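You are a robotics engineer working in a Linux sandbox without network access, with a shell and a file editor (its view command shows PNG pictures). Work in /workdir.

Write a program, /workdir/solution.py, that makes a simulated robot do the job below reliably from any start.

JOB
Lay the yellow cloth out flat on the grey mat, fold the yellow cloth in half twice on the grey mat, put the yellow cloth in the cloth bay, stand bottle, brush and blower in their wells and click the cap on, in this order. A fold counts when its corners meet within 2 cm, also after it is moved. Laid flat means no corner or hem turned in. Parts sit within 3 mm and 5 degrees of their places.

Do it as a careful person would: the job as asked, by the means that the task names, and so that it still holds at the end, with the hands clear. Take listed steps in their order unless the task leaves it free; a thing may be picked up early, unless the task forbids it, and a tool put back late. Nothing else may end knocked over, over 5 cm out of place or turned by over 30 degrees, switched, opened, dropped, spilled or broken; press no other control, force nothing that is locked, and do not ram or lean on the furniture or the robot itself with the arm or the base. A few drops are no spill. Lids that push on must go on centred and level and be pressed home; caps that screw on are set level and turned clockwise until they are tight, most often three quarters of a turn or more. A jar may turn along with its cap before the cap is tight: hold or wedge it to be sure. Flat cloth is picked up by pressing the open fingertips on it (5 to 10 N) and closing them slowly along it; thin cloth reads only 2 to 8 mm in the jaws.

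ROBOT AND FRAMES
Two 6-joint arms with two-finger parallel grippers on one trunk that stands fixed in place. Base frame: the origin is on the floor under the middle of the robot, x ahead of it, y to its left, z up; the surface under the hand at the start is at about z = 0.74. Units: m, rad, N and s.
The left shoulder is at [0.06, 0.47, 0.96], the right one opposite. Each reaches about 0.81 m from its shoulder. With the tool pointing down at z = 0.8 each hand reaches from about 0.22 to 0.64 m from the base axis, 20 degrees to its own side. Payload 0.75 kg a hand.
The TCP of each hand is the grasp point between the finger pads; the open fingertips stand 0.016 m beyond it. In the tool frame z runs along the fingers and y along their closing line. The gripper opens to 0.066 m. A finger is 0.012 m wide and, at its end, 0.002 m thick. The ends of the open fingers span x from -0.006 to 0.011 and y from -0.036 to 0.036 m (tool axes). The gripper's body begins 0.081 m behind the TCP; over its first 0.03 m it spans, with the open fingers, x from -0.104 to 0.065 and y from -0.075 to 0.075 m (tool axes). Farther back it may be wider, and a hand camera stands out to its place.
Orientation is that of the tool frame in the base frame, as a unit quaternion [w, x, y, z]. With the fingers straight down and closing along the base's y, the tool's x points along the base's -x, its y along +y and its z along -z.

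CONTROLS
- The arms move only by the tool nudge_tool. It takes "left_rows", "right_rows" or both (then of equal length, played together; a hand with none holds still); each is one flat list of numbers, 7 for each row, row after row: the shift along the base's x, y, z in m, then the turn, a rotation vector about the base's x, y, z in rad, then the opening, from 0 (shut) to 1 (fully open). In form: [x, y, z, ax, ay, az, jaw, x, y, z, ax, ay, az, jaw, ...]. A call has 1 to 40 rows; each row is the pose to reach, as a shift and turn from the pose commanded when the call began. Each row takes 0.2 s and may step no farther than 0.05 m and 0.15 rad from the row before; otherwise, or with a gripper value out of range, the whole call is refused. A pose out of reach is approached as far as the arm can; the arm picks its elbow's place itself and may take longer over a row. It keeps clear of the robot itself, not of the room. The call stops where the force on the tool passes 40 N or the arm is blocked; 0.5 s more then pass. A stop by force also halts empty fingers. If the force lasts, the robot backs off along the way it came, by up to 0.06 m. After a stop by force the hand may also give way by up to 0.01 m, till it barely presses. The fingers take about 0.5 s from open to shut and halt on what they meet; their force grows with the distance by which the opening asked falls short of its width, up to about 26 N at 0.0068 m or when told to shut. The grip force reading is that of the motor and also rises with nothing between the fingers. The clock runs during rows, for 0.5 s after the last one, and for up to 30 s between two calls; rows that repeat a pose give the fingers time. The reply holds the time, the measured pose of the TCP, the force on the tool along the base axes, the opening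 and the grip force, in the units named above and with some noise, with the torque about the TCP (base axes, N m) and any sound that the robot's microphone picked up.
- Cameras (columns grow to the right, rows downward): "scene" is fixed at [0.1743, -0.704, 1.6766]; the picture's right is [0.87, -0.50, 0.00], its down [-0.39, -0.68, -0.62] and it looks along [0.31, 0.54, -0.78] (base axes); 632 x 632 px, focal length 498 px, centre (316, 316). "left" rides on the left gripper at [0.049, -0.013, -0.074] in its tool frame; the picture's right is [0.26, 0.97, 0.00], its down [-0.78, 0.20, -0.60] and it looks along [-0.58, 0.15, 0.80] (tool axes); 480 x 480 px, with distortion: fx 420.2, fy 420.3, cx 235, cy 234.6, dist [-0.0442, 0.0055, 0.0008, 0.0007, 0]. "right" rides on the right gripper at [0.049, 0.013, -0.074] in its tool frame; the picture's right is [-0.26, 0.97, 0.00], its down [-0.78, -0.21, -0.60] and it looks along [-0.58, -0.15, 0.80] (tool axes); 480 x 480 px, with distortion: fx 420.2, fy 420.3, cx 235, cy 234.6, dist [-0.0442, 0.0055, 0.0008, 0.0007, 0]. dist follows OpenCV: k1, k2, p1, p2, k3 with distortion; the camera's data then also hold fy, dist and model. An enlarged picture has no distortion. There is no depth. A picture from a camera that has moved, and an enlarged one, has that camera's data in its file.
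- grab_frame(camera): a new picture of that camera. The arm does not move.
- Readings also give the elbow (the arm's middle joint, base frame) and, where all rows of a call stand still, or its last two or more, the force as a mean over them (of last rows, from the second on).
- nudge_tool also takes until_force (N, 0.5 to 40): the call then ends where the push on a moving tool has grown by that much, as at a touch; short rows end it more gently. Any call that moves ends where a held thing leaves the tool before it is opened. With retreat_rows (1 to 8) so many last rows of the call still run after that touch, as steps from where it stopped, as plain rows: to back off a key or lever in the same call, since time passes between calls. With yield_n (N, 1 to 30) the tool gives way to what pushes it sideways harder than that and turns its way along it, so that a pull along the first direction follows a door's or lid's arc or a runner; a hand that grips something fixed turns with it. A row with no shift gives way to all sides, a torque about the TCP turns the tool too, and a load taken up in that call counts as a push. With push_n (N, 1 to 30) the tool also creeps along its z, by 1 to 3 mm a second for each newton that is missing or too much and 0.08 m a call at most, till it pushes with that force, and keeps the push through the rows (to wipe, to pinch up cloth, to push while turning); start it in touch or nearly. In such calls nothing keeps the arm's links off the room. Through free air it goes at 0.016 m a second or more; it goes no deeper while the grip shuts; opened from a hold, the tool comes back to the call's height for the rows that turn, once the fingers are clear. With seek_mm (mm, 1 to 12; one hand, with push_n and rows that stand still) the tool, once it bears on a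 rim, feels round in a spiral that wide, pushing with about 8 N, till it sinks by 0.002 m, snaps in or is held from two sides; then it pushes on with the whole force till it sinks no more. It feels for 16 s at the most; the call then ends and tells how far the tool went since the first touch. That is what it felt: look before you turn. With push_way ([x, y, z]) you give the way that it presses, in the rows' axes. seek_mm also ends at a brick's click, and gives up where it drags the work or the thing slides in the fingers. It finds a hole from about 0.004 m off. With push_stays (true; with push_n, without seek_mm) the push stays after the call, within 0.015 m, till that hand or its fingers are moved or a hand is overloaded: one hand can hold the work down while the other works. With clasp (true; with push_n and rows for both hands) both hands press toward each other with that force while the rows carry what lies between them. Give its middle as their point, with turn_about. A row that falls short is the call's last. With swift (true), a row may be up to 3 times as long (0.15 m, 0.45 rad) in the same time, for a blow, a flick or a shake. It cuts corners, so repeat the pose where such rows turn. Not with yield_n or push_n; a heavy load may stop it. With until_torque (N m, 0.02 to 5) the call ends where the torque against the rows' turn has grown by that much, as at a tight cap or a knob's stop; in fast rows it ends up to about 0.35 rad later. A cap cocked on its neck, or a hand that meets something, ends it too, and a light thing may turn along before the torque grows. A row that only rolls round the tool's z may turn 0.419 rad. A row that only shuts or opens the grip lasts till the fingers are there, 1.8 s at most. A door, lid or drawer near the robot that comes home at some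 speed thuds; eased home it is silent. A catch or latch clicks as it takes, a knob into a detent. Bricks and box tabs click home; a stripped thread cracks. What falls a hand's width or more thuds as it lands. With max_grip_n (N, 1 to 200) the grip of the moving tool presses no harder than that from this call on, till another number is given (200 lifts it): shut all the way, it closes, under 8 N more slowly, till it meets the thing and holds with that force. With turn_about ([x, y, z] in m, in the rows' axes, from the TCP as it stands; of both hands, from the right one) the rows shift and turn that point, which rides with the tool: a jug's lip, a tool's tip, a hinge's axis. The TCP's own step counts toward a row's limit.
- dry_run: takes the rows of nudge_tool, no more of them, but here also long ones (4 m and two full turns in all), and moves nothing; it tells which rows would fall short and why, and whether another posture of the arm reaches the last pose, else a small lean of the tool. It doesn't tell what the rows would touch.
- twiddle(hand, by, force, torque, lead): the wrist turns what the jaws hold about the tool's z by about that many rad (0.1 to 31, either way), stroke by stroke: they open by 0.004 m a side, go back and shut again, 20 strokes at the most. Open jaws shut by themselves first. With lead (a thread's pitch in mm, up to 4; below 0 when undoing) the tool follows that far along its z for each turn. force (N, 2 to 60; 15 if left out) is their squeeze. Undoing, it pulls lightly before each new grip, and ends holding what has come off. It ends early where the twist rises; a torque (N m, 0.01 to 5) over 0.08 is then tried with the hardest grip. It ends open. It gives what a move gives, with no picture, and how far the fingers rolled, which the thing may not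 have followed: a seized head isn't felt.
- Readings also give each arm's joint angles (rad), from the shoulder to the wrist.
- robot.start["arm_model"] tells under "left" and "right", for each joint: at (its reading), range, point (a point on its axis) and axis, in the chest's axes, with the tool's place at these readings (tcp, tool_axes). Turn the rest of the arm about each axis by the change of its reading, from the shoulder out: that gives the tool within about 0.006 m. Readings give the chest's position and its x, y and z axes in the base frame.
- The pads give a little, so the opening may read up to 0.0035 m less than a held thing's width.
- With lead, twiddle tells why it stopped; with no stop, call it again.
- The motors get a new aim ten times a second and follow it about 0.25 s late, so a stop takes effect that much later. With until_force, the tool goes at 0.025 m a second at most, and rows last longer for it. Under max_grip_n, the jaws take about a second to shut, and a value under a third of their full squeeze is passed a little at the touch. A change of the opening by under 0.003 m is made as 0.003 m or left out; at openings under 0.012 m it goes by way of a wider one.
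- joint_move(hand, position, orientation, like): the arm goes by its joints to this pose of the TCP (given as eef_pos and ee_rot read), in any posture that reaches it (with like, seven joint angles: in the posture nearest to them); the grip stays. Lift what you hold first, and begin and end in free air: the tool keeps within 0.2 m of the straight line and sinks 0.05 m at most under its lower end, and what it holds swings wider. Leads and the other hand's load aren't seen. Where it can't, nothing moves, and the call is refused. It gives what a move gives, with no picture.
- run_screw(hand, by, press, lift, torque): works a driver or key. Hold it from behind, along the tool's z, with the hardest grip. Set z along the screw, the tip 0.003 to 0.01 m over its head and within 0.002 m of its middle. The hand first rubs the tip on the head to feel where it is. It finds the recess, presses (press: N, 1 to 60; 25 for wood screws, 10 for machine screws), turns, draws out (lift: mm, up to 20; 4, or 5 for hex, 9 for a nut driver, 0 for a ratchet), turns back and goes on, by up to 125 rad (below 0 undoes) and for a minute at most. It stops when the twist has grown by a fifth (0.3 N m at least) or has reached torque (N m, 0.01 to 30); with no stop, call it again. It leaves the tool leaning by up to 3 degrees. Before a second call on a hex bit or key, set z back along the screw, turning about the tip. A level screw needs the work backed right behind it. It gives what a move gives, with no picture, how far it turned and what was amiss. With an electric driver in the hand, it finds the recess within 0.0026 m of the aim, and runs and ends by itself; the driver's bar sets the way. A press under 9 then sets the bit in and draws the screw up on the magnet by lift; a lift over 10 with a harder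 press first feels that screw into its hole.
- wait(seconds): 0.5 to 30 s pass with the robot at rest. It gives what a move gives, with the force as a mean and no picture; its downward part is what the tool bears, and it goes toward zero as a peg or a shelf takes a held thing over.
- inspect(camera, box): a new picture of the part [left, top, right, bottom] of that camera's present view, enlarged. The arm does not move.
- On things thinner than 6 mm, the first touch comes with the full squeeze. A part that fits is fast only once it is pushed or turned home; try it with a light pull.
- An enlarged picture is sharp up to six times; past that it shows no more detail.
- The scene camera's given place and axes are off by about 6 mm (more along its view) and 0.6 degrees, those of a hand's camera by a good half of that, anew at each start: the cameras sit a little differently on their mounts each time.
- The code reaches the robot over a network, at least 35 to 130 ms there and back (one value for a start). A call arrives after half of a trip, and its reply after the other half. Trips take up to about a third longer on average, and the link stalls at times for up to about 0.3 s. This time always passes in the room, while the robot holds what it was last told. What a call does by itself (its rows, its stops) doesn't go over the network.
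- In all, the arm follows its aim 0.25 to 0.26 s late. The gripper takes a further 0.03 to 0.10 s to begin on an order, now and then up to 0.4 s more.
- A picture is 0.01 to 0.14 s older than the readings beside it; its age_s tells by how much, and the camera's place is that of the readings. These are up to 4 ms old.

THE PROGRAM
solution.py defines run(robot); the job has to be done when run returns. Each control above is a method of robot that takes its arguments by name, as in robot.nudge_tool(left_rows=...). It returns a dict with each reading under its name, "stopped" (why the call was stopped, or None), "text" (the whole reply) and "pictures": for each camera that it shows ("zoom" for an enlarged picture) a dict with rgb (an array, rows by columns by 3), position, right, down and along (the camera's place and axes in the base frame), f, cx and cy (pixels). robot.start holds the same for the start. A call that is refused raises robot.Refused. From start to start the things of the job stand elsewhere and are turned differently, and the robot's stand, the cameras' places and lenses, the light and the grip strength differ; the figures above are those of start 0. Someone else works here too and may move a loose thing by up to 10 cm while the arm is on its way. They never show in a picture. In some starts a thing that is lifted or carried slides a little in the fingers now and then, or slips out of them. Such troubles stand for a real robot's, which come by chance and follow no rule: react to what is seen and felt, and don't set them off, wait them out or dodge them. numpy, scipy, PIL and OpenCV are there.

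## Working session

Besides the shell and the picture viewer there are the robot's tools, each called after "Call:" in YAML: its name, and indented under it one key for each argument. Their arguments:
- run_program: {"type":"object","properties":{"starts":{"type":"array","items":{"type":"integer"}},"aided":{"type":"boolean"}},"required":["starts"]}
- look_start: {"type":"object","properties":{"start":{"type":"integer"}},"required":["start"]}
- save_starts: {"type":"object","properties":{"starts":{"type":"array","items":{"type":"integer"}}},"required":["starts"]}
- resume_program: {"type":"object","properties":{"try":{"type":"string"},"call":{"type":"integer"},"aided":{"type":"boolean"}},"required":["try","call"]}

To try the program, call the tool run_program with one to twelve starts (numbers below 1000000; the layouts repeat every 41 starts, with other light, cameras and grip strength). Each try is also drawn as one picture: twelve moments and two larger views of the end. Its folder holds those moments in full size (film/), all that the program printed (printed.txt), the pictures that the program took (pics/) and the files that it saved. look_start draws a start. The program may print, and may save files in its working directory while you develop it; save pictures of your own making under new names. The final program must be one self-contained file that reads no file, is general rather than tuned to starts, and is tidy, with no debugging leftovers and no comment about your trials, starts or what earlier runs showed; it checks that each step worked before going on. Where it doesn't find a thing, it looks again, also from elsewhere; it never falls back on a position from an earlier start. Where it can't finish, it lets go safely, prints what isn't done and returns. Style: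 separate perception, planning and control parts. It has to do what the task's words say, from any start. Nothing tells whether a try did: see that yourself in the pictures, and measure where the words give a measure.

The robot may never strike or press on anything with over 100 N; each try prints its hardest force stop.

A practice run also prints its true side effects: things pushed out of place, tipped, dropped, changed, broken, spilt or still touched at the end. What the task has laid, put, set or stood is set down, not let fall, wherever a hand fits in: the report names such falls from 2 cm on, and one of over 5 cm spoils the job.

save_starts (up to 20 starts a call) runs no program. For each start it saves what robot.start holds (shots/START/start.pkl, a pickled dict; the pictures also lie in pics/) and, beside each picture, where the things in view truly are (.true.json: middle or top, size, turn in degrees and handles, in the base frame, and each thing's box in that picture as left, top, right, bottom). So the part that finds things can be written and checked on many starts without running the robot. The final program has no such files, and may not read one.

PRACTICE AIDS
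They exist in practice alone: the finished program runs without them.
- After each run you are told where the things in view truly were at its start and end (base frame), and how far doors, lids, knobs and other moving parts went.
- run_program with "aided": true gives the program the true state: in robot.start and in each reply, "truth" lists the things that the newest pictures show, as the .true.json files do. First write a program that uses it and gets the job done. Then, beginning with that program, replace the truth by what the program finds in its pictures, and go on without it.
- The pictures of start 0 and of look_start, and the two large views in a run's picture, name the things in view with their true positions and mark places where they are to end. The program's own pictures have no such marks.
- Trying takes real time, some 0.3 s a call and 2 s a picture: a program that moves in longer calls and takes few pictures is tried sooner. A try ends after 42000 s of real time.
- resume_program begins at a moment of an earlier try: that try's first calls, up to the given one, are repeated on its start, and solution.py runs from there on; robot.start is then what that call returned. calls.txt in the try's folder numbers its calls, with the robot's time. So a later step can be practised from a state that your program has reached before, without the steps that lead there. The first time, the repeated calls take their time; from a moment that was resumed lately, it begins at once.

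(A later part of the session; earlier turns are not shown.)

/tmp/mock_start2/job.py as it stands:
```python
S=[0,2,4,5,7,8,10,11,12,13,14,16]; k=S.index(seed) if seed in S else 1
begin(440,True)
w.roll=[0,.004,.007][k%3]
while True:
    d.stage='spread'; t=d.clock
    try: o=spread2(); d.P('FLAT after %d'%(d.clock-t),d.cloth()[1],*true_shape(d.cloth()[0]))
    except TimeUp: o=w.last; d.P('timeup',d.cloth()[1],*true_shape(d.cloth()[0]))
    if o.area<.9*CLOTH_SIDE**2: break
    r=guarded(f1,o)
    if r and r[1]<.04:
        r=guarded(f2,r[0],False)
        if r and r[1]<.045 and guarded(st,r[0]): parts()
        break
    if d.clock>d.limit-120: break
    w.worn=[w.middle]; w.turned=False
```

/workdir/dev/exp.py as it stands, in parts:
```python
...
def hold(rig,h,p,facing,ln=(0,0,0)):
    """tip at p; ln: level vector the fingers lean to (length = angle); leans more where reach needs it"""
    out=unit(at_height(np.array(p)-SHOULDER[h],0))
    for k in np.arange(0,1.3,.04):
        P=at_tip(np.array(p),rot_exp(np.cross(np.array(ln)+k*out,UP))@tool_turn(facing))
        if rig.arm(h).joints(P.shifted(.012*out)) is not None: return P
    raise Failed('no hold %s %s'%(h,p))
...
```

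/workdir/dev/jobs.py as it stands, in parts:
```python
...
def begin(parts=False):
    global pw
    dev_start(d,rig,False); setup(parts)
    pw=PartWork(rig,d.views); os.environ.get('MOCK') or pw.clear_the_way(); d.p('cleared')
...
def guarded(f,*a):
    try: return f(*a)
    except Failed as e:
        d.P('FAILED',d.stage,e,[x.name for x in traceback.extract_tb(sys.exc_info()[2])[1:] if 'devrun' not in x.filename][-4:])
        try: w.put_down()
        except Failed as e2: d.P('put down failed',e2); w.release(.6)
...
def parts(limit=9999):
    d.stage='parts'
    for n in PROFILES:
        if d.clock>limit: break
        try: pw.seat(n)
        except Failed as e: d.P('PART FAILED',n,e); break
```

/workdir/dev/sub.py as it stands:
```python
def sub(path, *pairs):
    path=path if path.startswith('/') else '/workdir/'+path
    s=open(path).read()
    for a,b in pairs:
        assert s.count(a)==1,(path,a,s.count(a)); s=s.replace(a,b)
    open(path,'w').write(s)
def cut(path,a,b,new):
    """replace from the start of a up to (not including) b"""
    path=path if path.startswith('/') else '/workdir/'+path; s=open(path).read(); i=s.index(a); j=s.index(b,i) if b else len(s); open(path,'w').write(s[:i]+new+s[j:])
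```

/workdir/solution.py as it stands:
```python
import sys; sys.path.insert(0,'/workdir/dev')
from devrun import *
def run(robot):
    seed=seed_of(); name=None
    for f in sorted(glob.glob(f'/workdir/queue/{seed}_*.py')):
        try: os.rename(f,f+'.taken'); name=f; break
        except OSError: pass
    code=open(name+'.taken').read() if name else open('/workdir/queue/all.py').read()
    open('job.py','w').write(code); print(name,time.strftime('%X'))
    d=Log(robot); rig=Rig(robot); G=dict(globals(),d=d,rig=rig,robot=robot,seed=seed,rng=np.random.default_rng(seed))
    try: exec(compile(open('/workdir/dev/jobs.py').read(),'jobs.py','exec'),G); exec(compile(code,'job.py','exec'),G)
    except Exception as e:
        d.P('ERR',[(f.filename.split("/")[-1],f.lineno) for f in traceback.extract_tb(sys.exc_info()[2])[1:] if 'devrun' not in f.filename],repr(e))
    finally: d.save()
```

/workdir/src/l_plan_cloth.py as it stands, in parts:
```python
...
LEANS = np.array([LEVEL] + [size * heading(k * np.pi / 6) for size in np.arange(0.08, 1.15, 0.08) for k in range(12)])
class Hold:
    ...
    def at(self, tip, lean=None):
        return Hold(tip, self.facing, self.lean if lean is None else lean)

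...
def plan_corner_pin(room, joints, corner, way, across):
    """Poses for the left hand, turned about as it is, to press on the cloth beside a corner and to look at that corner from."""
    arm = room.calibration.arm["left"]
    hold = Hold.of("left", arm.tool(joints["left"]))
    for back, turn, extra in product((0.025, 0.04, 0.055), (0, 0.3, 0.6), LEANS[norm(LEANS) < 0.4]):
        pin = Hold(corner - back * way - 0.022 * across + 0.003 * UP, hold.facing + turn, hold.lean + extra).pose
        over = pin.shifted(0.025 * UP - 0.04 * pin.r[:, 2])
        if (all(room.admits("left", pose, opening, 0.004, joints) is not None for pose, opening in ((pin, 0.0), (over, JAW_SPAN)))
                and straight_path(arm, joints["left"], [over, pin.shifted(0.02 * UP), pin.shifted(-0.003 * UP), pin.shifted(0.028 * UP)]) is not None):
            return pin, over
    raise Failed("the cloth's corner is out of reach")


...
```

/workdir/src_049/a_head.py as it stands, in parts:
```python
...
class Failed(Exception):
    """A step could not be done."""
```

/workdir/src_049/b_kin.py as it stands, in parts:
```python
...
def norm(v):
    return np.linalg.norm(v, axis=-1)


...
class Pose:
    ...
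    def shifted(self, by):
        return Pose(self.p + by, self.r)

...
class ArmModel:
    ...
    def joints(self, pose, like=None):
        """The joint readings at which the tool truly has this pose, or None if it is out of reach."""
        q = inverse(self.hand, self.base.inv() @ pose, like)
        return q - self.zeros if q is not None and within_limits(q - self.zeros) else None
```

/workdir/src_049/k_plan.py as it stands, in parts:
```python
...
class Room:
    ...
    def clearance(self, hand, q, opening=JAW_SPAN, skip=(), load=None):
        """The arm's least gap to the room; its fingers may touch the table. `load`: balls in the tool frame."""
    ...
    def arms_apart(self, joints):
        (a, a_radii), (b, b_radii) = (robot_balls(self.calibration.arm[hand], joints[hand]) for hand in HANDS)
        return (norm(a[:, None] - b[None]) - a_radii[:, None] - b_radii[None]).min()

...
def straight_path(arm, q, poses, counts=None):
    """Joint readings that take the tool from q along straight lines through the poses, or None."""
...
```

```bash
cd /workdir/dev; python - <<'E'
from sub import *
cut('src/l_plan_cloth.py','''    for back, turn, extra in product((0.025''','''    raise Failed("the cloth's corner is out of reach")''','''    for extra, back in product(LEANS[norm(LEANS) < 0.3], (0.03, 0.045, 0.06, 0.075)):
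        pin = hold.at(corner - back * way - 0.022 * across + 0.003 * UP, hold.lean + extra).pose
        over = pin.shifted(0.025 * UP - 0.04 * pin.r[:, 2])
        path = straight_path(arm, joints["left"], [over, pin.shifted(0.02 * UP), pin.shifted(-0.003 * UP + 0.008 * way), pin.shifted(0.028 * UP)])
        if path is not None and all(room.clearance("left", q, 0.0) > 0 and room.arms_apart({**joints, "left": q}) > 0.015 for q in path[::2]):
            return pin, over
''')
E
time python t_reach.py 0135 02
```

```text
(0.473, -0.47) (0.26, 0, 0) [0.451 0.472 0.445] flip 20/0.9 [0.612 0.068] lay 23/0.8 draw+ 14/0.3 un 11/0.2 un 13/0.3 [array([-0.02, -0.34]), array([0.13, 0.52])] f1 46/0.8 f2 58/1.7 st 28/0.6
(0.473, -0.47) (0.2, 0.11, -19) [0.451 0.451 0.445] flip 20/0.8 [0.576 0.068] lay 23/0.7 draw+ 13/0.2 un 13/0.2 un 13/0.3 [array([-0.02, -0.34]), array([0.28, 0.28])] f1 46/0.9 f2 59/1.6 st 28/0.4
(0.423, -0.42) (0.26, 0, 0) [0.401 0.465 0.44 ] flip 21/0.9 [0.612 0.103] lay 23/0.8 draw+ 18/0.3 un 13/0.2 un 13/0.2 [array([-0.02, -0.34]), array([0.07, 0.49])] f1 50/1.0 f2 58/1.4 st 27/0.4
(0.423, -0.42) (0.2, 0.11, -19) [0.401 0.401 0.405] flip 20/0.9 [0.521 0.103] lay 23/0.7 draw+ 16/0.2 un 12/0.2 un 13/0.2 [array([-0.  , -0.29]), array([0.41, 0.2 ])] f1 51/1.1 f2 58/1.1 st 26/0.3Traceback (most recent call last):
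  File "/workdir/dev/t_reach.py", line 23, in <module>
    w.turned=False; out.append(attempt('flip',lambda:w.spread_once(o,q),m,w)); out.append(np.round(w.worn[0][:2],3))
                                                                                                   ~~~~~~^^^
IndexError: list index out of range

real	0m44.817s
user	0m41.410s
sys	0m2.051s
```

```bash
cd /workdir/dev; sed -i 's/out.append(np.round(w.worn\[0\]\[:2\],3))/out.append(np.round(w.worn[0][:2],3) if w.worn else None)/' t_reach.py; time python t_reach.py 35 02
cat > ../queue/all.py <<'E'
S=[18,19,20,22,24,26,28,29,30,31,32,34]; k=S.index(seed) if seed in S else 1
begin(True)
w.narrow=[.018,.024,.03][k%3]; w.gather=[.01,.014][k//3%2]; w.low=[.035,.02][k%2]
o=guarded(flat,470)
r=o and guarded(f1,o)
r=r and r[1]<.04 and guarded(f2,r[0])
r=r and r[1]<.05 and guarded(st,r[0])
if r: parts(620)
E
cd ..; timeout 100 python dev/mock.py 2 /workdir/solution.py | tail -5
```

```text
(0.473, -0.52) (0.26, 0, 0) [0.451 0.463 0.445] **flip: the corner is no longer there @['<lambda>', 'spread_once', 'pinch_tips']** None lay 20/0.7 draw+ 13/0.4 un 11/0.2 un 14/0.4 [array([-0.02, -0.34]), array([0.13, 0.52])] f1 46/0.9 f2 58/1.5 st 28/0.4
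(0.473, -0.52) (0.2, 0.11, -19) [0.451 0.451 0.445] **flip: the corner is no longer there @['<lambda>', 'spread_once', 'pinch_tips']** None lay 20/0.7 draw+ 12/0.4 un 11/0.2 un 14/0.3 [array([-0.02, -0.34]), array([0.26, 0.46])] f1 47/0.9 f2 58/2.0 st 28/0.4
(0.473, -0.37) (0.26, 0, 0) [0.451 0.515 0.445] flip 21/0.8 [0.612 0.103] lay 23/0.7 draw+ 19/0.4 un 12/0.2 un 14/0.3 [array([ 0.  , -0.46]), array([0.13, 0.52])] f1 46/0.7 f2 59/1.5 st 27/0.6
(0.473, -0.37) (0.2, 0.11, -19) [0.451 0.451 0.445] flip 20/0.8 [0.553 0.103] lay 23/0.8 draw+ 16/0.2 un 13/0.2 un 13/0.2 [array([ 0.  , -0.46]), array([0.08, 0.59])] f1 51/1.0 f2 59/1.6 st 27/0.6
== start 2
None 23:11:24
[514] FAILED spread the cloth does not lie flat ['flat', 'spread']
real 23
sim 514 calls 322
real	0m42.475s
user	0m41.115s
sys	0m1.616s
```

Call:
run_program:
  starts: [18,19,20,22,24,26,28,29,30,31,32,34]
  aided: true

```text
start 18: the program ran to its end; ended at 480 s after 246 calls; force stops 0; side effects: none; picture: runs/051_start18/film.png
truly, at the start (base frame, m): yellow cloth middle [0.57, 0.221, 0.758], its own corners [[0.458, 0.223, 0.744], [0.518, 0.15, 0.741], [0.681, 0.195, 0.743], [0.528, 0.317, 0.741]], 22% lying open; grey mat top [0.485, -0.12, 0.74], turned -90.0 degrees; cloth bay top [0.473, -0.47, 0.752], turned -90.0 degrees; screen cleaner bottle middle [0.306, -0.429, 0.799], turned -76.0 degrees; red vent brush middle [0.299, -0.486, 0.79], turned -75.0 degrees; black dust blower middle [0.307, -0.585, 0.798], turned -126.0 degrees; blue spray cap middle [0.405, -0.324, 0.752], turned -177.0 degrees; cleaning board middle [0.467, -0.47, 0.744], turned -90.0 degrees; blue cleaning case middle [0.502, -0.47, 0.762], turned -90.0 degrees; white lead plug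 middle [0.596, -0.643, 0.752], turned 0.0 degrees
truly, at the end (base frame, m): yellow cloth middle [0.466, -0.094, 0.742], its own corners [[0.308, 0.062, 0.745], [0.314, -0.252, 0.743], [0.628, -0.251, 0.746], [0.618, 0.065, 0.748]], 98% lying open; grey mat top [0.485, -0.12, 0.74], turned -90.0 degrees; cloth bay top [0.473, -0.47, 0.752], turned -90.0 degrees; screen cleaner bottle middle [0.306, -0.429, 0.799], turned -76.0 degrees; red vent brush middle [0.299, -0.486, 0.79], turned -75.0 degrees; black dust blower middle [0.307, -0.585, 0.798], turned -126.0 degrees; blue spray cap middle [0.361, -0.646, 0.754], turned 132.0 degrees; blue cleaning case middle [0.502, -0.47, 0.762], turned -90.0 degrees; leaflet middle [0.807, -0.102, 0.873], turned -94.0 degrees; cleaning board middle [0.467, -0.47, 0.744], turned -90.0 degrees; white lead plug middle [0.596, -0.643, 0.752], turned 0.0 degrees; white lead middle [0.69, -0.643, 0.751]
None 23:12:37
[480] FAILED spread the cloth does not lie flat ['flat', 'spread']
real 3642

start 19: the program ran to its end; ended at 420 s after 242 calls; force stops 1, the hardest at 40 N; side effects: none; picture: runs/051_start19/film.png
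truly, at the start (base frame, m): yellow cloth middle [0.486, 0.188, 0.76], its own corners [[0.399, 0.252, 0.741], [0.415, 0.132, 0.741], [0.575, 0.096, 0.741], [0.484, 0.294, 0.741]], 22% lying open; cloth bay top [0.473, -0.47, 0.752], turned -90.0 degrees; screen cleaner bottle middle [0.302, -0.347, 0.799], turned -42.0 degrees; red vent brush middle [0.325, -0.518, 0.79], turned -19.0 degrees; black dust blower middle [0.329, -0.565, 0.798], turned -90.0 degrees; blue spray cap middle [0.307, -0.446, 0.762], turned 107.0 degrees; blue cleaning case middle [0.502, -0.47, 0.762], turned -90.0 degrees; cleaning board middle [0.467, -0.47, 0.744], turned -90.0 degrees; white lead plug middle [0.596, -0.643, 0.752], turned 0.0 degrees; white lead middle [0.69, -0.643, 0.751]; grey lead plug middle [0.583, -0.703, 0.752], turned -2.0 degrees
truly, at the end (base frame, m): yellow cloth middle [0.519, -0.087, 0.745], its own corners [[0.59, -0.016, 0.743], [0.591, -0.006, 0.741], [0.589, -0.008, 0.755], [0.587, -0.007, 0.751]], 26% lying open; grey mat top [0.485, -0.12, 0.74], turned -90.0 degrees; cloth bay top [0.473, -0.47, 0.752], turned -90.0 degrees; screen cleaner bottle middle [0.363, -0.643, 0.791], turned -87.0 degrees; red vent brush middle [0.325, -0.518, 0.79], turned -19.0 degrees; black dust blower middle [0.329, -0.565, 0.798], turned -90.0 degrees; blue spray cap middle [0.307, -0.446, 0.762], turned 107.0 degrees; blue cleaning case middle [0.502, -0.47, 0.762], turned -90.0 degrees; cleaning board middle [0.467, -0.47, 0.744], turned -90.0 degrees; white lead plug middle [0.596, -0.643, 0.752], turned 0.0 degrees; white lead middle [0.69, -0.643, 0.751]; grey lead plug middle [0.583, -0.703, 0.752], turned -2.0 degrees; grey lead middle [0.69, -0.703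, 0.751]; lead board middle [0.69, -0.698, 0.744], turned -90.0 degrees; blue lead plug middle [0.553, -0.758, 0.752], turned -4.0 degrees; white lead plug middle [0.784, -0.643, 0.752], turned 179.0 degrees
None 23:12:34
[276] FLAT after 208 0.98 sides [315, 312, 314, 313] skew 1.3 z [4, 1, 1, 5] at [456, -88] 148
[332] shorten 0.024 0.01 before [-6, -5, 2] [1, 5, 1] moved bottom/top [-3, -7] [-6, -7]
[338] f1 trail 0.45 top-bottom far/near [-9, -9, 0] [2, 4, 2] sheet [313, 156, 316, 153] 6 [6, 4, 5, 2] 182
[416] f2 {'first': [0, 6, 0], 'second': [0, 0, 0], 'back': 12, 'tail': [-24, 19], 'apart': 106, 'goal': [0, -2, 0], 'pull': -4} max 14 near-far [-3, 3, 11] sheet [162, 167, 164, 155] 7 [3, 8, 5, 3] 240
[420] FAILED st the cloth is out of reach ['stow', 'clamp', 'clamp_square', 'plan_pin']
real 3083

start 20: the program ran to its end; ended at 652 s after 424 calls; force stops 0; side effects: none; picture: runs/051_start20/film.png
truly, at the start (base frame, m): yellow cloth middle [0.584, 0.185, 0.76], its own corners [[0.496, 0.238, 0.745], [0.521, 0.181, 0.741], [0.649, 0.098, 0.741], [0.567, 0.279, 0.741]], 20% lying open; grey mat top [0.485, -0.12, 0.74], turned -90.0 degrees; cloth bay top [0.473, -0.47, 0.752], turned -90.0 degrees; screen cleaner bottle middle [0.383, -0.265, 0.756], turned 3.0 degrees; red vent brush middle [0.329, -0.498, 0.79], turned -90.0 degrees; black dust blower middle [0.332, -0.578, 0.798], turned 11.0 degrees; blue spray cap middle [0.308, -0.355, 0.762], turned 115.0 degrees; cleaning board middle [0.467, -0.47, 0.744], turned -90.0 degrees; blue cleaning case middle [0.502, -0.47, 0.762], turned -90.0 degrees
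truly, at the end (base frame, m): yellow cloth middle [0.474, -0.488, 0.76], its own corners [[0.547, -0.415, 0.756], [0.546, -0.41, 0.756], [0.548, -0.418, 0.764], [0.548, -0.418, 0.761]], 23% lying open; grey mat top [0.485, -0.12, 0.74], turned -90.0 degrees; cloth bay top [0.473, -0.469, 0.752], turned -90.0 degrees; screen cleaner bottle middle [0.6, -0.406, 0.803], turned -88.0 degrees; red vent brush middle [0.6, -0.465, 0.794], turned -83.0 degrees; black dust blower middle [0.602, -0.527, 0.802], turned -21.0 degrees; blue spray cap middle [0.308, -0.355, 0.762], turned 115.0 degrees; blue cleaning case middle [0.502, -0.469, 0.762], turned -90.0 degrees; cleaning board middle [0.467, -0.47, 0.744], turned -90.0 degrees; white lead plug middle [0.596, -0.643, 0.752], turned 0.0 degrees; grey lead plug middle [0.584, -0.703, 0.752], turned -2.0 degrees; white lead middle [0.69, -0.643, 0.751]; lead board middle [0.69, -0.698, 0.744], turned -90.0 degrees; grey lead middle [0.69, -0.703, 0.751]; white lead plug middle [0.784, -0.643, 0.752], turned 179.0 degrees; blue lead middle [0.69, -0.758, 0.75]
None 23:12:35
[325] FLAT after 254 0.98 sides [312, 314, 314, 314] skew 0.9 z [1, 10, 1, 5] at [445, -85] 182
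[381] shorten 0.03 0.01 before [-4, -4, 7] [1, 3, 2] moved bottom/top [-2, -6] [-4, -6]
[387] f1 trail 0.45 top-bottom far/near [-3, -8, 7] [1, 1, 3] sheet [314, 158, 321, 155] 6 [2, 2, 1, 4] 217
[468] f2 {'first': [1, 1, 0], 'second': [0, 0, 0], 'back': 24, 'tail': [-24, 25], 'apart': 98, 'goal': [-1, 0, 0], 'pull': 6} max 11 near-far [1, -3, 6] sheet [162, 159, 154, 156] 8 [2, 2, 0, 2] 276
[492] clamped square 0.0039 moved [[-3, -4, 1], [-3, -4, 1], [-3, -6, 0], [-3, -7, 0]]
[505] st max 11 change [[1, 1, 0], [0, 0, 0], [2, -3, 0]] [74, 54, 759] outline [-77, -101] [83, 59] 301
[544] sits bottle True true [-0.6, 1.0, -0.2] 0
[612] sits brush True true [-0.3, -0.4, 0.0] 0
[652] sits blower True true [1.8, -0.3, 0.0] 0
real 3918

start 22: the program ran to its end; ended at 494 s after 242 calls; force stops 0; side effects: none; picture: runs/051_start22/film.png
truly, at the start (base frame, m): yellow cloth middle [0.448, 0.125, 0.761], its own corners [[0.377, 0.207, 0.746], [0.378, 0.127, 0.741], [0.451, -0.001, 0.742], [0.471, 0.217, 0.741]], 21% lying open; grey mat top [0.485, -0.17, 0.74], turned -90.0 degrees; cloth bay top [0.473, -0.52, 0.752], turned -90.0 degrees; screen cleaner bottle middle [0.323, -0.393, 0.799], turned 81.0 degrees; red vent brush middle [0.337, -0.538, 0.79], turned -139.0 degrees; black dust blower middle [0.307, -0.469, 0.798], turned 10.0 degrees; blue spray cap middle [0.379, -0.373, 0.752], turned 179.0 degrees; cleaning board middle [0.467, -0.52, 0.744], turned -90.0 degrees; blue cleaning case middle [0.502, -0.52, 0.762], turned -90.0 degrees
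truly, at the end (base frame, m): yellow cloth middle [0.537, -0.099, 0.749], its own corners [[0.588, -0.293, 0.76], [0.512, -0.016, 0.747], [0.533, -0.057, 0.749], [0.426, -0.165, 0.753]], 42% lying open; grey mat top [0.485, -0.17, 0.74], turned -90.0 degrees; cloth bay top [0.473, -0.52, 0.752], turned -90.0 degrees; black dust blower middle [0.308, -0.72, 0.79], turned -5.0 degrees; blue spray cap middle [0.389, -0.695, 0.754], turned -89.0 degrees; blue cleaning case middle [0.502, -0.52, 0.762], turned -90.0 degrees; leaflet middle [0.771, -0.091, 0.873], turned -110.0 degrees; cleaning board middle [0.467, -0.52, 0.744], turned -90.0 degrees; white lead plug middle [0.596, -0.693, 0.752], turned 0.0 degrees; white lead middle [0.69, -0.693, 0.751]
None 23:13:15
spreading: the cloth slipped out
spreading: the cloth slipped out
spreading: the corner is no longer there
[494] FAILED spread the cloth does not lie flat ['flat', 'spread']
real 3662

start 24: the program ran to its end; ended at 369 s after 223 calls; force stops 1, the hardest at 40 N; side effects: none; picture: runs/051_start24/film.png
truly, at the start (base frame, m): yellow cloth middle [0.468, 0.249, 0.759], its own corners [[0.349, 0.257, 0.747], [0.408, 0.193, 0.746], [0.59, 0.211, 0.745], [0.441, 0.353, 0.741]], 22% lying open; grey mat top [0.485, -0.07, 0.74], turned -90.0 degrees; cloth bay top [0.473, -0.42, 0.752], turned -90.0 degrees; screen cleaner bottle middle [0.3, -0.445, 0.799], turned 164.0 degrees; red vent brush middle [0.346, -0.46, 0.79], turned 88.0 degrees; black dust blower middle [0.326, -0.544, 0.798], turned 5.0 degrees; blue spray cap middle [0.339, -0.339, 0.762], turned 138.0 degrees; cleaning board middle [0.467, -0.42, 0.744], turned -90.0 degrees; blue cleaning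 case middle [0.502, -0.42, 0.762], turned -90.0 degrees
truly, at the end (base frame, m): yellow cloth middle [0.503, -0.101, 0.746], its own corners [[0.574, -0.038, 0.75], [0.573, -0.026, 0.741], [0.581, -0.026, 0.753], [0.566, -0.031, 0.748]], 26% lying open; grey mat top [0.485, -0.07, 0.74], turned -90.0 degrees; cloth bay top [0.473, -0.42, 0.752], turned -90.0 degrees; screen cleaner bottle middle [0.3, -0.445, 0.799], turned 164.0 degrees; red vent brush middle [0.346, -0.46, 0.79], turned 88.0 degrees; black dust blower middle [0.326, -0.544, 0.798], turned 5.0 degrees; blue spray cap middle [0.339, -0.339, 0.762], turned 138.0 degrees; blue cleaning case middle [0.502, -0.42, 0.762], turned -90.0 degrees; cleaning board middle [0.467, -0.42, 0.744], turned -90.0 degrees; white lead plug middle [0.596, -0.593, 0.752], turned 0.0 degrees; grey lead plug middle [0.583, -0.653, 0.752], turned -2.0 degrees; white lead middle [0.69, -0.593, 0.751]; leaflet middle [0.752, -0.044, 0.873], turned -88.0 degrees; blue lead plug middle [0.553, -0.708, 0.752], turned -4.0 degrees; grey lead middle [0.69, -0.653, 0.751]; lead board middle [0.69, -0.648, 0.744], turned -90.0 degrees
None 23:13:12
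spreading: the corner is no longer there
[231] FLAT after 198 0.97 sides [308, 311, 313, 315] skew -0.1 z [3, 9, 5, 5] at [440, -63] 127
[287] shorten 0.024 0.014 before [1, -5, 12] [6, 3, 8] moved bottom/top [-2, -11] [-3, -22]
[293] f1 trail 0.45 top-bottom far/near [1, -14, 10] [3, -16, 6] sheet [322, 161, 315, 153] 5 [2, 0, 5, 1] 164
[366] f2 {'first': [1, -3, 0], 'second': [0, 0, 0], 'back': 24, 'tail': [-26, 19], 'apart': 121, 'goal': [3, 1, 0], 'pull': -8} max 17 near-far [0, 3, 5] sheet [164, 170, 157, 156] 8 [0, 7, 5, 2] 221
[369] FAILED st the cloth is out of reach ['stow', 'clamp', 'clamp_square', 'plan_pin']
real 3037

start 26: the program ran to its end; ended at 484 s after 310 calls; force stops 0; side effects: none; picture: runs/051_start26/film.png
truly, at the start (base frame, m): yellow cloth middle [0.468, 0.117, 0.759], its own corners [[0.357, 0.141, 0.749], [0.41, 0.073, 0.745], [0.556, 0.084, 0.741], [0.442, 0.226, 0.753]], 23% lying open; grey mat top [0.435, -0.17, 0.74], turned -90.0 degrees; cloth bay top [0.423, -0.52, 0.752], turned -90.0 degrees; screen cleaner bottle middle [0.279, -0.425, 0.799], turned -90.0 degrees; red vent brush middle [0.269, -0.596, 0.79], turned 127.0 degrees; black dust blower middle [0.246, -0.72, 0.758], turned 7.0 degrees; blue spray cap middle [0.279, -0.49, 0.762], turned -90.0 degrees; cleaning board middle [0.417, -0.52, 0.744], turned -90.0 degrees; blue cleaning case middle [0.452, -0.52, 0.762], turned -90.0 degrees; white lead plug middle [0.546, -0.693, 0.752], turned 0.0 degrees
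truly, at the end (base frame, m): yellow cloth middle [0.513, -0.081, 0.746], its own corners [[0.58, 0.0, 0.745], [0.579, 0.001, 0.744], [0.587, -0.021, 0.758], [0.592, -0.019, 0.744]], 26% lying open; grey mat top [0.435, -0.17, 0.74], turned -90.0 degrees; cloth bay top [0.423, -0.52, 0.752], turned -90.0 degrees; screen cleaner bottle middle [0.338, -0.695, 0.791], turned -104.0 degrees; red vent brush middle [0.269, -0.596, 0.79], turned 127.0 degrees; black dust blower middle [0.246, -0.72, 0.758], turned 7.0 degrees; blue spray cap middle [0.279, -0.49, 0.762], turned -90.0 degrees; blue cleaning case middle [0.452, -0.52, 0.762], turned -90.0 degrees; cleaning board middle [0.417, -0.52, 0.744], turned -90.0 degrees; white lead plug middle [0.546, -0.693, 0.752], turned 0.0 degrees; white lead middle [0.64, -0.693, 0.751]; grey lead plug middle [0.533, -0.753, 0.752], turned -2.0 degrees; grey lead middle [0.64, -0.753, 0.751]; lead board middle [0.64, -0.748, 0.744], turned -90.0 degrees; blue lead plug middle [0.503, -0.808, 0.752], turned -4.0 degrees; white lead plug middle [0.734, -0.693, 0.752], turned 179.0 degrees
None 23:12:32
[346] FLAT after 282 0.98 sides [316, 317, 312, 311] skew 1.1 z [1, 5, 6, 3] at [432, -138] 213
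[400] shorten 0.03 0.014 before [2, 4, 3] [0, 8, 6] moved bottom/top [-4, -10] [-4, -10]
[406] f1 trail 0.45 top-bottom far/near [4, -2, 1] [-2, 2, 4] sheet [313, 159, 320, 149] 9 [3, 3, 1, 4] 248
[480] f2 {'first': [-1, 5, 0], 'second': [0, 0, 0], 'back': 12, 'tail': [-25, 19], 'apart': 105, 'goal': [-1, 0, 0], 'pull': 5} max 27 near-far [10, -20, 7] sheet [156, 182, 159, 146] 12 [0, 7, 10, 5] 308
[484] FAILED st the cloth is out of reach ['stow', 'clamp', 'clamp_square', 'plan_pin']
real 3368

start 28: the program ran to its end; ended at 530 s after 259 calls; force stops 0; side effects: none; picture: runs/051_start28/film.png
truly, at the start (base frame, m): yellow cloth middle [0.524, 0.204, 0.76], its own corners [[0.423, 0.261, 0.751], [0.447, 0.187, 0.741], [0.6, 0.089, 0.741], [0.554, 0.315, 0.741]], 26% lying open; grey mat top [0.435, -0.07, 0.74], turned -90.0 degrees; cloth bay top [0.423, -0.42, 0.752], turned -90.0 degrees; screen cleaner bottle middle [0.287, -0.295, 0.799], turned 27.0 degrees; red vent brush middle [0.279, -0.448, 0.79], turned -90.0 degrees; black dust blower middle [0.279, -0.515, 0.798], turned -90.0 degrees; blue spray cap middle [0.225, -0.373, 0.752], turned 81.0 degrees; cleaning board middle [0.417, -0.42, 0.744], turned -90.0 degrees; blue cleaning case middle [0.452, -0.42, 0.762], turned -90.0 degrees
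truly, at the end (base frame, m): yellow cloth middle [0.449, -0.032, 0.748], its own corners [[0.559, -0.048, 0.748], [0.394, 0.144, 0.742], [0.492, 0.055, 0.743], [0.415, -0.178, 0.741]], 40% lying open; grey mat top [0.435, -0.07, 0.74], turned -90.0 degrees; cloth bay top [0.423, -0.42, 0.752], turned -90.0 degrees; screen cleaner bottle middle [0.314, -0.595, 0.791], turned -19.0 degrees; red vent brush middle [0.279, -0.448, 0.79], turned -90.0 degrees; black dust blower middle [0.279, -0.515, 0.798], turned -90.0 degrees; blue spray cap middle [0.225, -0.373, 0.752], turned 81.0 degrees; cleaning board middle [0.417, -0.42, 0.744], turned -90.0 degrees; blue cleaning case middle [0.452, -0.42, 0.762], turned -90.0 degrees; leaflet middle [0.748, 0.051, 0.873], turned -83.0 degrees; white lead plug middle [0.546, -0.593, 0.752], turned 0.0 degrees
None 23:13:17
spreading: the cloth slipped out
spreading: the cloth slipped out
[530] FAILED spread the cloth does not lie flat ['flat', 'spread']
real 4008

start 29: the program ran to its end; ended at 426 s after 258 calls; force stops 1, the hardest at 40 N; side effects: none; picture: runs/051_start29/film.png
truly, at the start (base frame, m): yellow cloth middle [0.511, 0.185, 0.762], its own corners [[0.412, 0.22, 0.745], [0.441, 0.128, 0.741], [0.577, 0.077, 0.741], [0.485, 0.276, 0.741]], 21% lying open; grey mat top [0.485, -0.17, 0.74], turned -90.0 degrees; cloth bay top [0.473, -0.52, 0.752], turned -90.0 degrees; screen cleaner bottle middle [0.356, -0.315, 0.756], turned 180.0 degrees; red vent brush middle [0.315, -0.525, 0.79], turned 44.0 degrees; black dust blower middle [0.325, -0.45, 0.798], turned -25.0 degrees; blue spray cap middle [0.404, -0.676, 0.752], turned -174.0 degrees; cleaning board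 middle [0.467, -0.52, 0.744], turned -90.0 degrees
truly, at the end (base frame, m): yellow cloth middle [0.51, -0.097, 0.744], its own corners [[0.565, 0.001, 0.744], [0.563, 0.005, 0.741], [0.594, -0.042, 0.745], [0.595, -0.041, 0.741]], 29% lying open; grey mat top [0.485, -0.17, 0.74], turned -90.0 degrees; cloth bay top [0.473, -0.52, 0.752], turned -90.0 degrees; screen cleaner bottle middle [0.329, -0.612, 0.799], turned 139.0 degrees; red vent brush middle [0.315, -0.525, 0.79], turned 44.0 degrees; black dust blower middle [0.31, -0.692, 0.79], turned -69.0 degrees; blue spray cap middle [0.404, -0.676, 0.752], turned -174.0 degrees; cleaning board middle [0.467, -0.52, 0.744], turned -90.0 degrees; blue cleaning case middle [0.502, -0.52, 0.762], turned -90.0 degrees; leaflet middle [0.817, -0.187, 0.873], turned -105.0 degrees
None 23:13:15
spreading: the corner is no longer there
[285] FLAT after 188 0.98 sides [318, 318, 314, 309] skew 1.0 z [3, 1, 1, 8] at [454, -129] 165
[344] shorten 0.024 0.01 before [-1, 0, 2] [-4, 4, 1] moved bottom/top [-8, -13] [3, 2]
[349] f1 trail 0.45 top-bottom far/near [0, -5, 2] [-1, 3, 1] sheet [315, 161, 314, 152] 8 [5, 1, 5, 1] 200
[425] f2 {'first': [0, 3, 0], 'second': [0, 0, 0], 'back': 24, 'tail': [-24, 19], 'apart': 120, 'goal': [2, -1, 0], 'pull': 7} max 56 near-far [32, -43, 1] sheet [157, 209, 166, 157] 22 [1, 13, 29, 2] 258
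real 3126

start 30: the program ran to its end; ended at 522 s after 315 calls; force stops 0; side effects: none; picture: runs/051_start30/film.png
truly, at the start (base frame, m): yellow cloth middle [0.537, 0.148, 0.759], its own corners [[0.438, 0.211, 0.749], [0.451, 0.118, 0.741], [0.612, 0.045, 0.741], [0.544, 0.25, 0.753]], 24% lying open; grey mat top [0.485, -0.12, 0.74], turned -90.0 degrees; cloth bay top [0.473, -0.47, 0.752], turned -90.0 degrees; screen cleaner bottle middle [0.396, -0.263, 0.756], turned 3.0 degrees; red vent brush middle [0.322, -0.468, 0.79], turned -177.0 degrees; black dust blower middle [0.306, -0.554, 0.798], turned 35.0 degrees; blue spray cap middle [0.333, -0.311, 0.752], turned 6.0 degrees; cleaning board middle [0.467, -0.47, 0.744], turned -90.0 degrees; blue cleaning case middle [0.502, -0.47, 0.762], turned -90.0 degrees
truly, at the end (base frame, m): yellow cloth middle [0.526, -0.086, 0.745], its own corners [[0.59, -0.008, 0.747], [0.588, -0.006, 0.747], [0.61, -0.021, 0.746], [0.599, -0.025, 0.746]], 26% lying open; grey mat top [0.485, -0.12, 0.74], turned -90.0 degrees; cloth bay top [0.473, -0.47, 0.752], turned -90.0 degrees; screen cleaner bottle middle [0.362, -0.647, 0.791], turned -16.0 degrees; red vent brush middle [0.322, -0.468, 0.79], turned -177.0 degrees; black dust blower middle [0.306, -0.554, 0.798], turned 35.0 degrees; blue cleaning case middle [0.502, -0.47, 0.762], turned -90.0 degrees; cleaning board middle [0.467, -0.47, 0.744], turned -90.0 degrees; white lead plug middle [0.596, -0.643, 0.752], turned 0.0 degrees; white lead middle [0.69, -0.643, 0.751]; grey lead plug middle [0.583, -0.703, 0.752], turned -2.0 degrees; grey lead middle [0.69, -0.703, 0.751]; lead board middle [0.69, -0.698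, 0.744], turned -90.0 degrees; blue lead plug middle [0.553, -0.758, 0.752], turned -4.0 degrees; leaflet middle [0.83, -0.231, 0.873], turned -83.0 degrees; white lead plug middle [0.784, -0.643, 0.752], turned 179.0 degrees
None 23:13:19
[376] FLAT after 263 0.99 sides [310, 317, 312, 311] skew -0.2 z [1, 1, 3, 6] at [466, -93] 221
[430] shorten 0.03 0.01 before [2, 0, 1] [0, 5, 4] moved bottom/top [-3, -6] [-4, -12]
[436] f1 trail 0.45 top-bottom far/near [5, -3, -1] [-2, -3, 3] sheet [316, 155, 317, 151] 4 [3, 1, 2, 2] 256
[518] f2 {'first': [0, -1, 0], 'second': [0, 0, 0], 'back': 12, 'tail': [-24, 16], 'apart': 107, 'goal': [2, -1, 0], 'pull': 12} max 27 near-far [15, -16, -1] sheet [166, 181, 138, 149] 10 [1, 4, 1, 2] 313
[522] FAILED st the cloth is out of reach ['stow', 'clamp', 'clamp_square', 'plan_pin']
real 3487

start 31: the program ran to its end; ended at 437 s after 271 calls; force stops 0; side effects: none; picture: runs/051_start31/film.png
truly, at the start (base frame, m): yellow cloth middle [0.53, 0.106, 0.759], its own corners [[0.414, 0.142, 0.749], [0.47, 0.065, 0.741], [0.617, 0.018, 0.744], [0.533, 0.207, 0.744]], 22% lying open; cloth bay top [0.473, -0.52, 0.752], turned -90.0 degrees; screen cleaner bottle middle [0.308, -0.429, 0.799], turned -64.0 degrees; red vent brush middle [0.333, -0.691, 0.75], turned -29.0 degrees; black dust blower middle [0.314, -0.6, 0.798], turned -56.0 degrees; blue spray cap middle [0.324, -0.526, 0.762], turned -151.0 degrees; cleaning board middle [0.467, -0.52, 0.744], turned -90.0 degrees; blue cleaning case middle [0.502, -0.52, 0.762], turned -90.0 degrees; leaflet middle [0.759, -0.146, 0.873], turned -82.0 degrees
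truly, at the end (base frame, m): yellow cloth middle [0.52, -0.089, 0.745], its own corners [[0.585, -0.004, 0.747], [0.583, -0.002, 0.746], [0.598, -0.024, 0.747], [0.599, -0.031, 0.741]], 27% lying open; grey mat top [0.485, -0.17, 0.74], turned -90.0 degrees; cloth bay top [0.473, -0.52, 0.752], turned -90.0 degrees; screen cleaner bottle middle [0.331, -0.474, 0.799], turned -65.0 degrees; red vent brush middle [0.333, -0.691, 0.75], turned -29.0 degrees; black dust blower middle [0.314, -0.6, 0.798], turned -56.0 degrees; blue spray cap middle [0.324, -0.526, 0.762], turned -151.0 degrees; blue cleaning case middle [0.502, -0.52, 0.762], turned -90.0 degrees; cleaning board middle [0.467, -0.52, 0.744], turned -90.0 degrees; white lead plug middle [0.596, -0.693, 0.752], turned 0.0 degrees; white lead middle [0.69, -0.693, 0.751]; grey lead plug middle [0.583, -0.753, 0.752], turned -2.0 degrees; leaflet middle [0.759, -0.146, 0.873], turned -82.0 degrees; grey lead middle [0.69, -0.753, 0.751]; lead board middle [0.69, -0.748, 0.744], turned -90.0 degrees; blue lead plug middle [0.553, -0.808, 0.752], turned -4.0 degrees
None 23:12:36
spreading: the corner is no longer there
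[290] FLAT after 224 0.97 sides [313, 315, 313, 307] skew 0.5 z [1, 3, 2, 4] at [461, -141] 175
[350] shorten 0.018 0.014 before [2, -4, -1] [1, 5, 3] moved bottom/top [0, 1] [-3, -4]
[356] f1 trail 0.45 top-bottom far/near [2, -3, 0] [0, 4, 3] sheet [314, 163, 319, 148] 6 [2, 1, 0, 5] 210
[433] f2 {'first': [1, 2, 0], 'second': [0, 0, 0], 'back': 12, 'tail': [-23, 20], 'apart': 104, 'goal': [0, 0, 0], 'pull': 10} max 33 near-far [14, -25, -2] sheet [179, 192, 154, 152] 11 [1, 18, 6, 1] 269
[437] FAILED st the cloth is out of reach ['stow', 'clamp', 'clamp_square', 'plan_pin']
real 3221

start 32: the program ran to its end; ended at 454 s after 274 calls; force stops 1, the hardest at 40 N; side effects: none; picture: runs/051_start32/film.png
truly, at the start (base frame, m): yellow cloth middle [0.403, 0.205, 0.76], its own corners [[0.311, 0.257, 0.746], [0.338, 0.198, 0.741], [0.455, 0.089, 0.741], [0.422, 0.315, 0.741]], 22% lying open; grey mat top [0.435, -0.07, 0.74], turned -90.0 degrees; cloth bay top [0.423, -0.42, 0.752], turned -90.0 degrees; screen cleaner bottle middle [0.279, -0.325, 0.799], turned -90.0 degrees; red vent brush middle [0.279, -0.448, 0.79], turned -90.0 degrees; black dust blower middle [0.279, -0.515, 0.798], turned -90.0 degrees; blue spray cap middle [0.248, -0.373, 0.762], turned 36.0 degrees; cleaning board middle [0.417, -0.42, 0.744], turned -90.0 degrees; blue cleaning case middle [0.452, -0.42, 0.762], turned -90.0 degrees
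truly, at the end (base frame, m): yellow cloth middle [0.525, -0.083, 0.744], its own corners [[0.6, -0.012, 0.745], [0.555, 0.0, 0.745], [0.569, 0.017, 0.745], [0.595, -0.011, 0.747]], 28% lying open; grey mat top [0.435, -0.07, 0.74], turned -90.0 degrees; cloth bay top [0.423, -0.42, 0.752], turned -90.0 degrees; screen cleaner bottle middle [0.316, -0.595, 0.791], turned -135.0 degrees; red vent brush middle [0.279, -0.448, 0.79], turned -90.0 degrees; black dust blower middle [0.279, -0.515, 0.798], turned -90.0 degrees; blue spray cap middle [0.248, -0.373, 0.762], turned 36.0 degrees; blue cleaning case middle [0.452, -0.42, 0.762], turned -90.0 degrees; cleaning board middle [0.417, -0.42, 0.744], turned -90.0 degrees; white lead plug middle [0.546, -0.593, 0.752], turned 0.0 degrees; grey lead plug middle [0.534, -0.653, 0.752], turned -2.0 degrees; white lead middle [0.64, -0.593, 0.751]; grey lead middle [0.64, -0.653, 0.751]; lead board middle [0.64, -0.648, 0.744], turned -90.0 degrees; white lead plug middle [0.734, -0.593, 0.752], turned 179.0 degrees; leaflet middle [0.782, -0.168, 0.873], turned -72.0 degrees
None 23:12:33
[314] FLAT after 248 1.0 sides [303, 301, 317, 317] skew 2.4 z [2, 2, 1, 1] at [418, -58] 182
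[373] shorten 0.024 0.014 before [-17, -5, 0] [0, 9, 0] moved bottom/top [-7, -17] [-6, -5]
[378] f1 trail 0.45 top-bottom far/near [-17, -14, -1] [1, 10, 0] sheet [326, 162, 310, 152] 7 [1, 4, 1, 4] 215
[451] f2 {'first': [-2, -6, 0], 'second': [0, 0, 0], 'back': 0, 'tail': [-24, 19], 'apart': 95, 'goal': [5, 2, 0], 'pull': 7} max 47 near-far [35, -21, 1] sheet [156, 187, 162, 159] 22 [0, 6, 25, 3] 272
[454] FAILED st the cloth is out of reach ['stow', 'clamp', 'clamp_square', 'plan_pin']
real 3322

start 34: the program ran to its end; ended at 462 s after 254 calls; force stops 0; side effects: none; picture: runs/051_start34/film.png
truly, at the start (base frame, m): yellow cloth middle [0.422, 0.301, 0.76], its own corners [[0.342, 0.373, 0.753], [0.357, 0.313, 0.741], [0.445, 0.198, 0.741], [0.435, 0.4, 0.756]], 21% lying open; grey mat top [0.435, -0.07, 0.74], turned -90.0 degrees; cloth bay top [0.423, -0.42, 0.752], turned -90.0 degrees; screen cleaner bottle middle [0.267, -0.4, 0.799], turned -59.0 degrees; red vent brush middle [0.279, -0.448, 0.79], turned -90.0 degrees; black dust blower middle [0.279, -0.515, 0.798], turned -90.0 degrees; blue spray cap middle [0.354, -0.573, 0.752], turned 0.0 degrees; cleaning board middle [0.417, -0.42, 0.744], turned -90.0 degrees; blue cleaning case middle [0.452, -0.42, 0.762], turned -90.0 degrees
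truly, at the end (base frame, m): yellow cloth middle [0.507, -0.083, 0.747], its own corners [[0.595, -0.014, 0.745], [0.561, 0.003, 0.741], [0.571, -0.007, 0.741], [0.577, -0.035, 0.758]], 27% lying open; grey mat top [0.435, -0.07, 0.74], turned -90.0 degrees; cloth bay top [0.423, -0.42, 0.752], turned -90.0 degrees; screen cleaner bottle middle [0.267, -0.4, 0.799], turned -59.0 degrees; red vent brush middle [0.279, -0.448, 0.79], turned -90.0 degrees; black dust blower middle [0.279, -0.515, 0.798], turned -90.0 degrees; blue spray cap middle [0.354, -0.573, 0.752], turned 0.0 degrees; blue cleaning case middle [0.452, -0.42, 0.762], turned -90.0 degrees; cleaning board middle [0.417, -0.42, 0.744], turned -90.0 degrees; white lead plug middle [0.546, -0.593, 0.752], turned 0.0 degrees; grey lead plug middle [0.534, -0.653, 0.752], turned -2.0 degrees; white lead middle [0.64, -0.593, 0.751]; blue lead plug middle [0.504, -0.708, 0.752], turned -4.0 degrees; grey lead middle [0.64, -0.653, 0.751]; lead board middle [0.64, -0.648, 0.744], turned -90.0 degrees; leaflet middle [0.792, -0.04, 0.873], turned -85.0 degrees
None 23:13:13
[50] searched brush err [-0.5, -0.2, -0.2] tilt 0 seen 0.4
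spreading: a pinch came up empty
[313] FLAT after 262 0.98 sides [300, 311, 315, 309] skew 1.6 z [4, 1, 9, 1] at [396, -58] 158
[375] shorten 0.03 0.014 before [-9, 13, 0] [-9, 13, 5] moved bottom/top [-4, -13] [-12, -11]
[381] f1 trail 0.45 top-bottom far/near [-10, 4, 0] [-7, 14, 6] sheet [317, 162, 317, 151] 12 [2, 6, 6, 6] 194
[458] f2 {'first': [-2, -6, 0], 'second': [0, 0, 0], 'back': 12, 'tail': [-24, 17], 'apart': 99, 'goal': [0, -2, 0], 'pull': 6} max 45 near-far [20, -23, 11] sheet [160, 194, 169, 146] 15 [1, 1, 18, 4] 252
[462] FAILED st the cloth is out of reach ['stow', 'clamp', 'clamp_square', 'plan_pin']
real 3610
```

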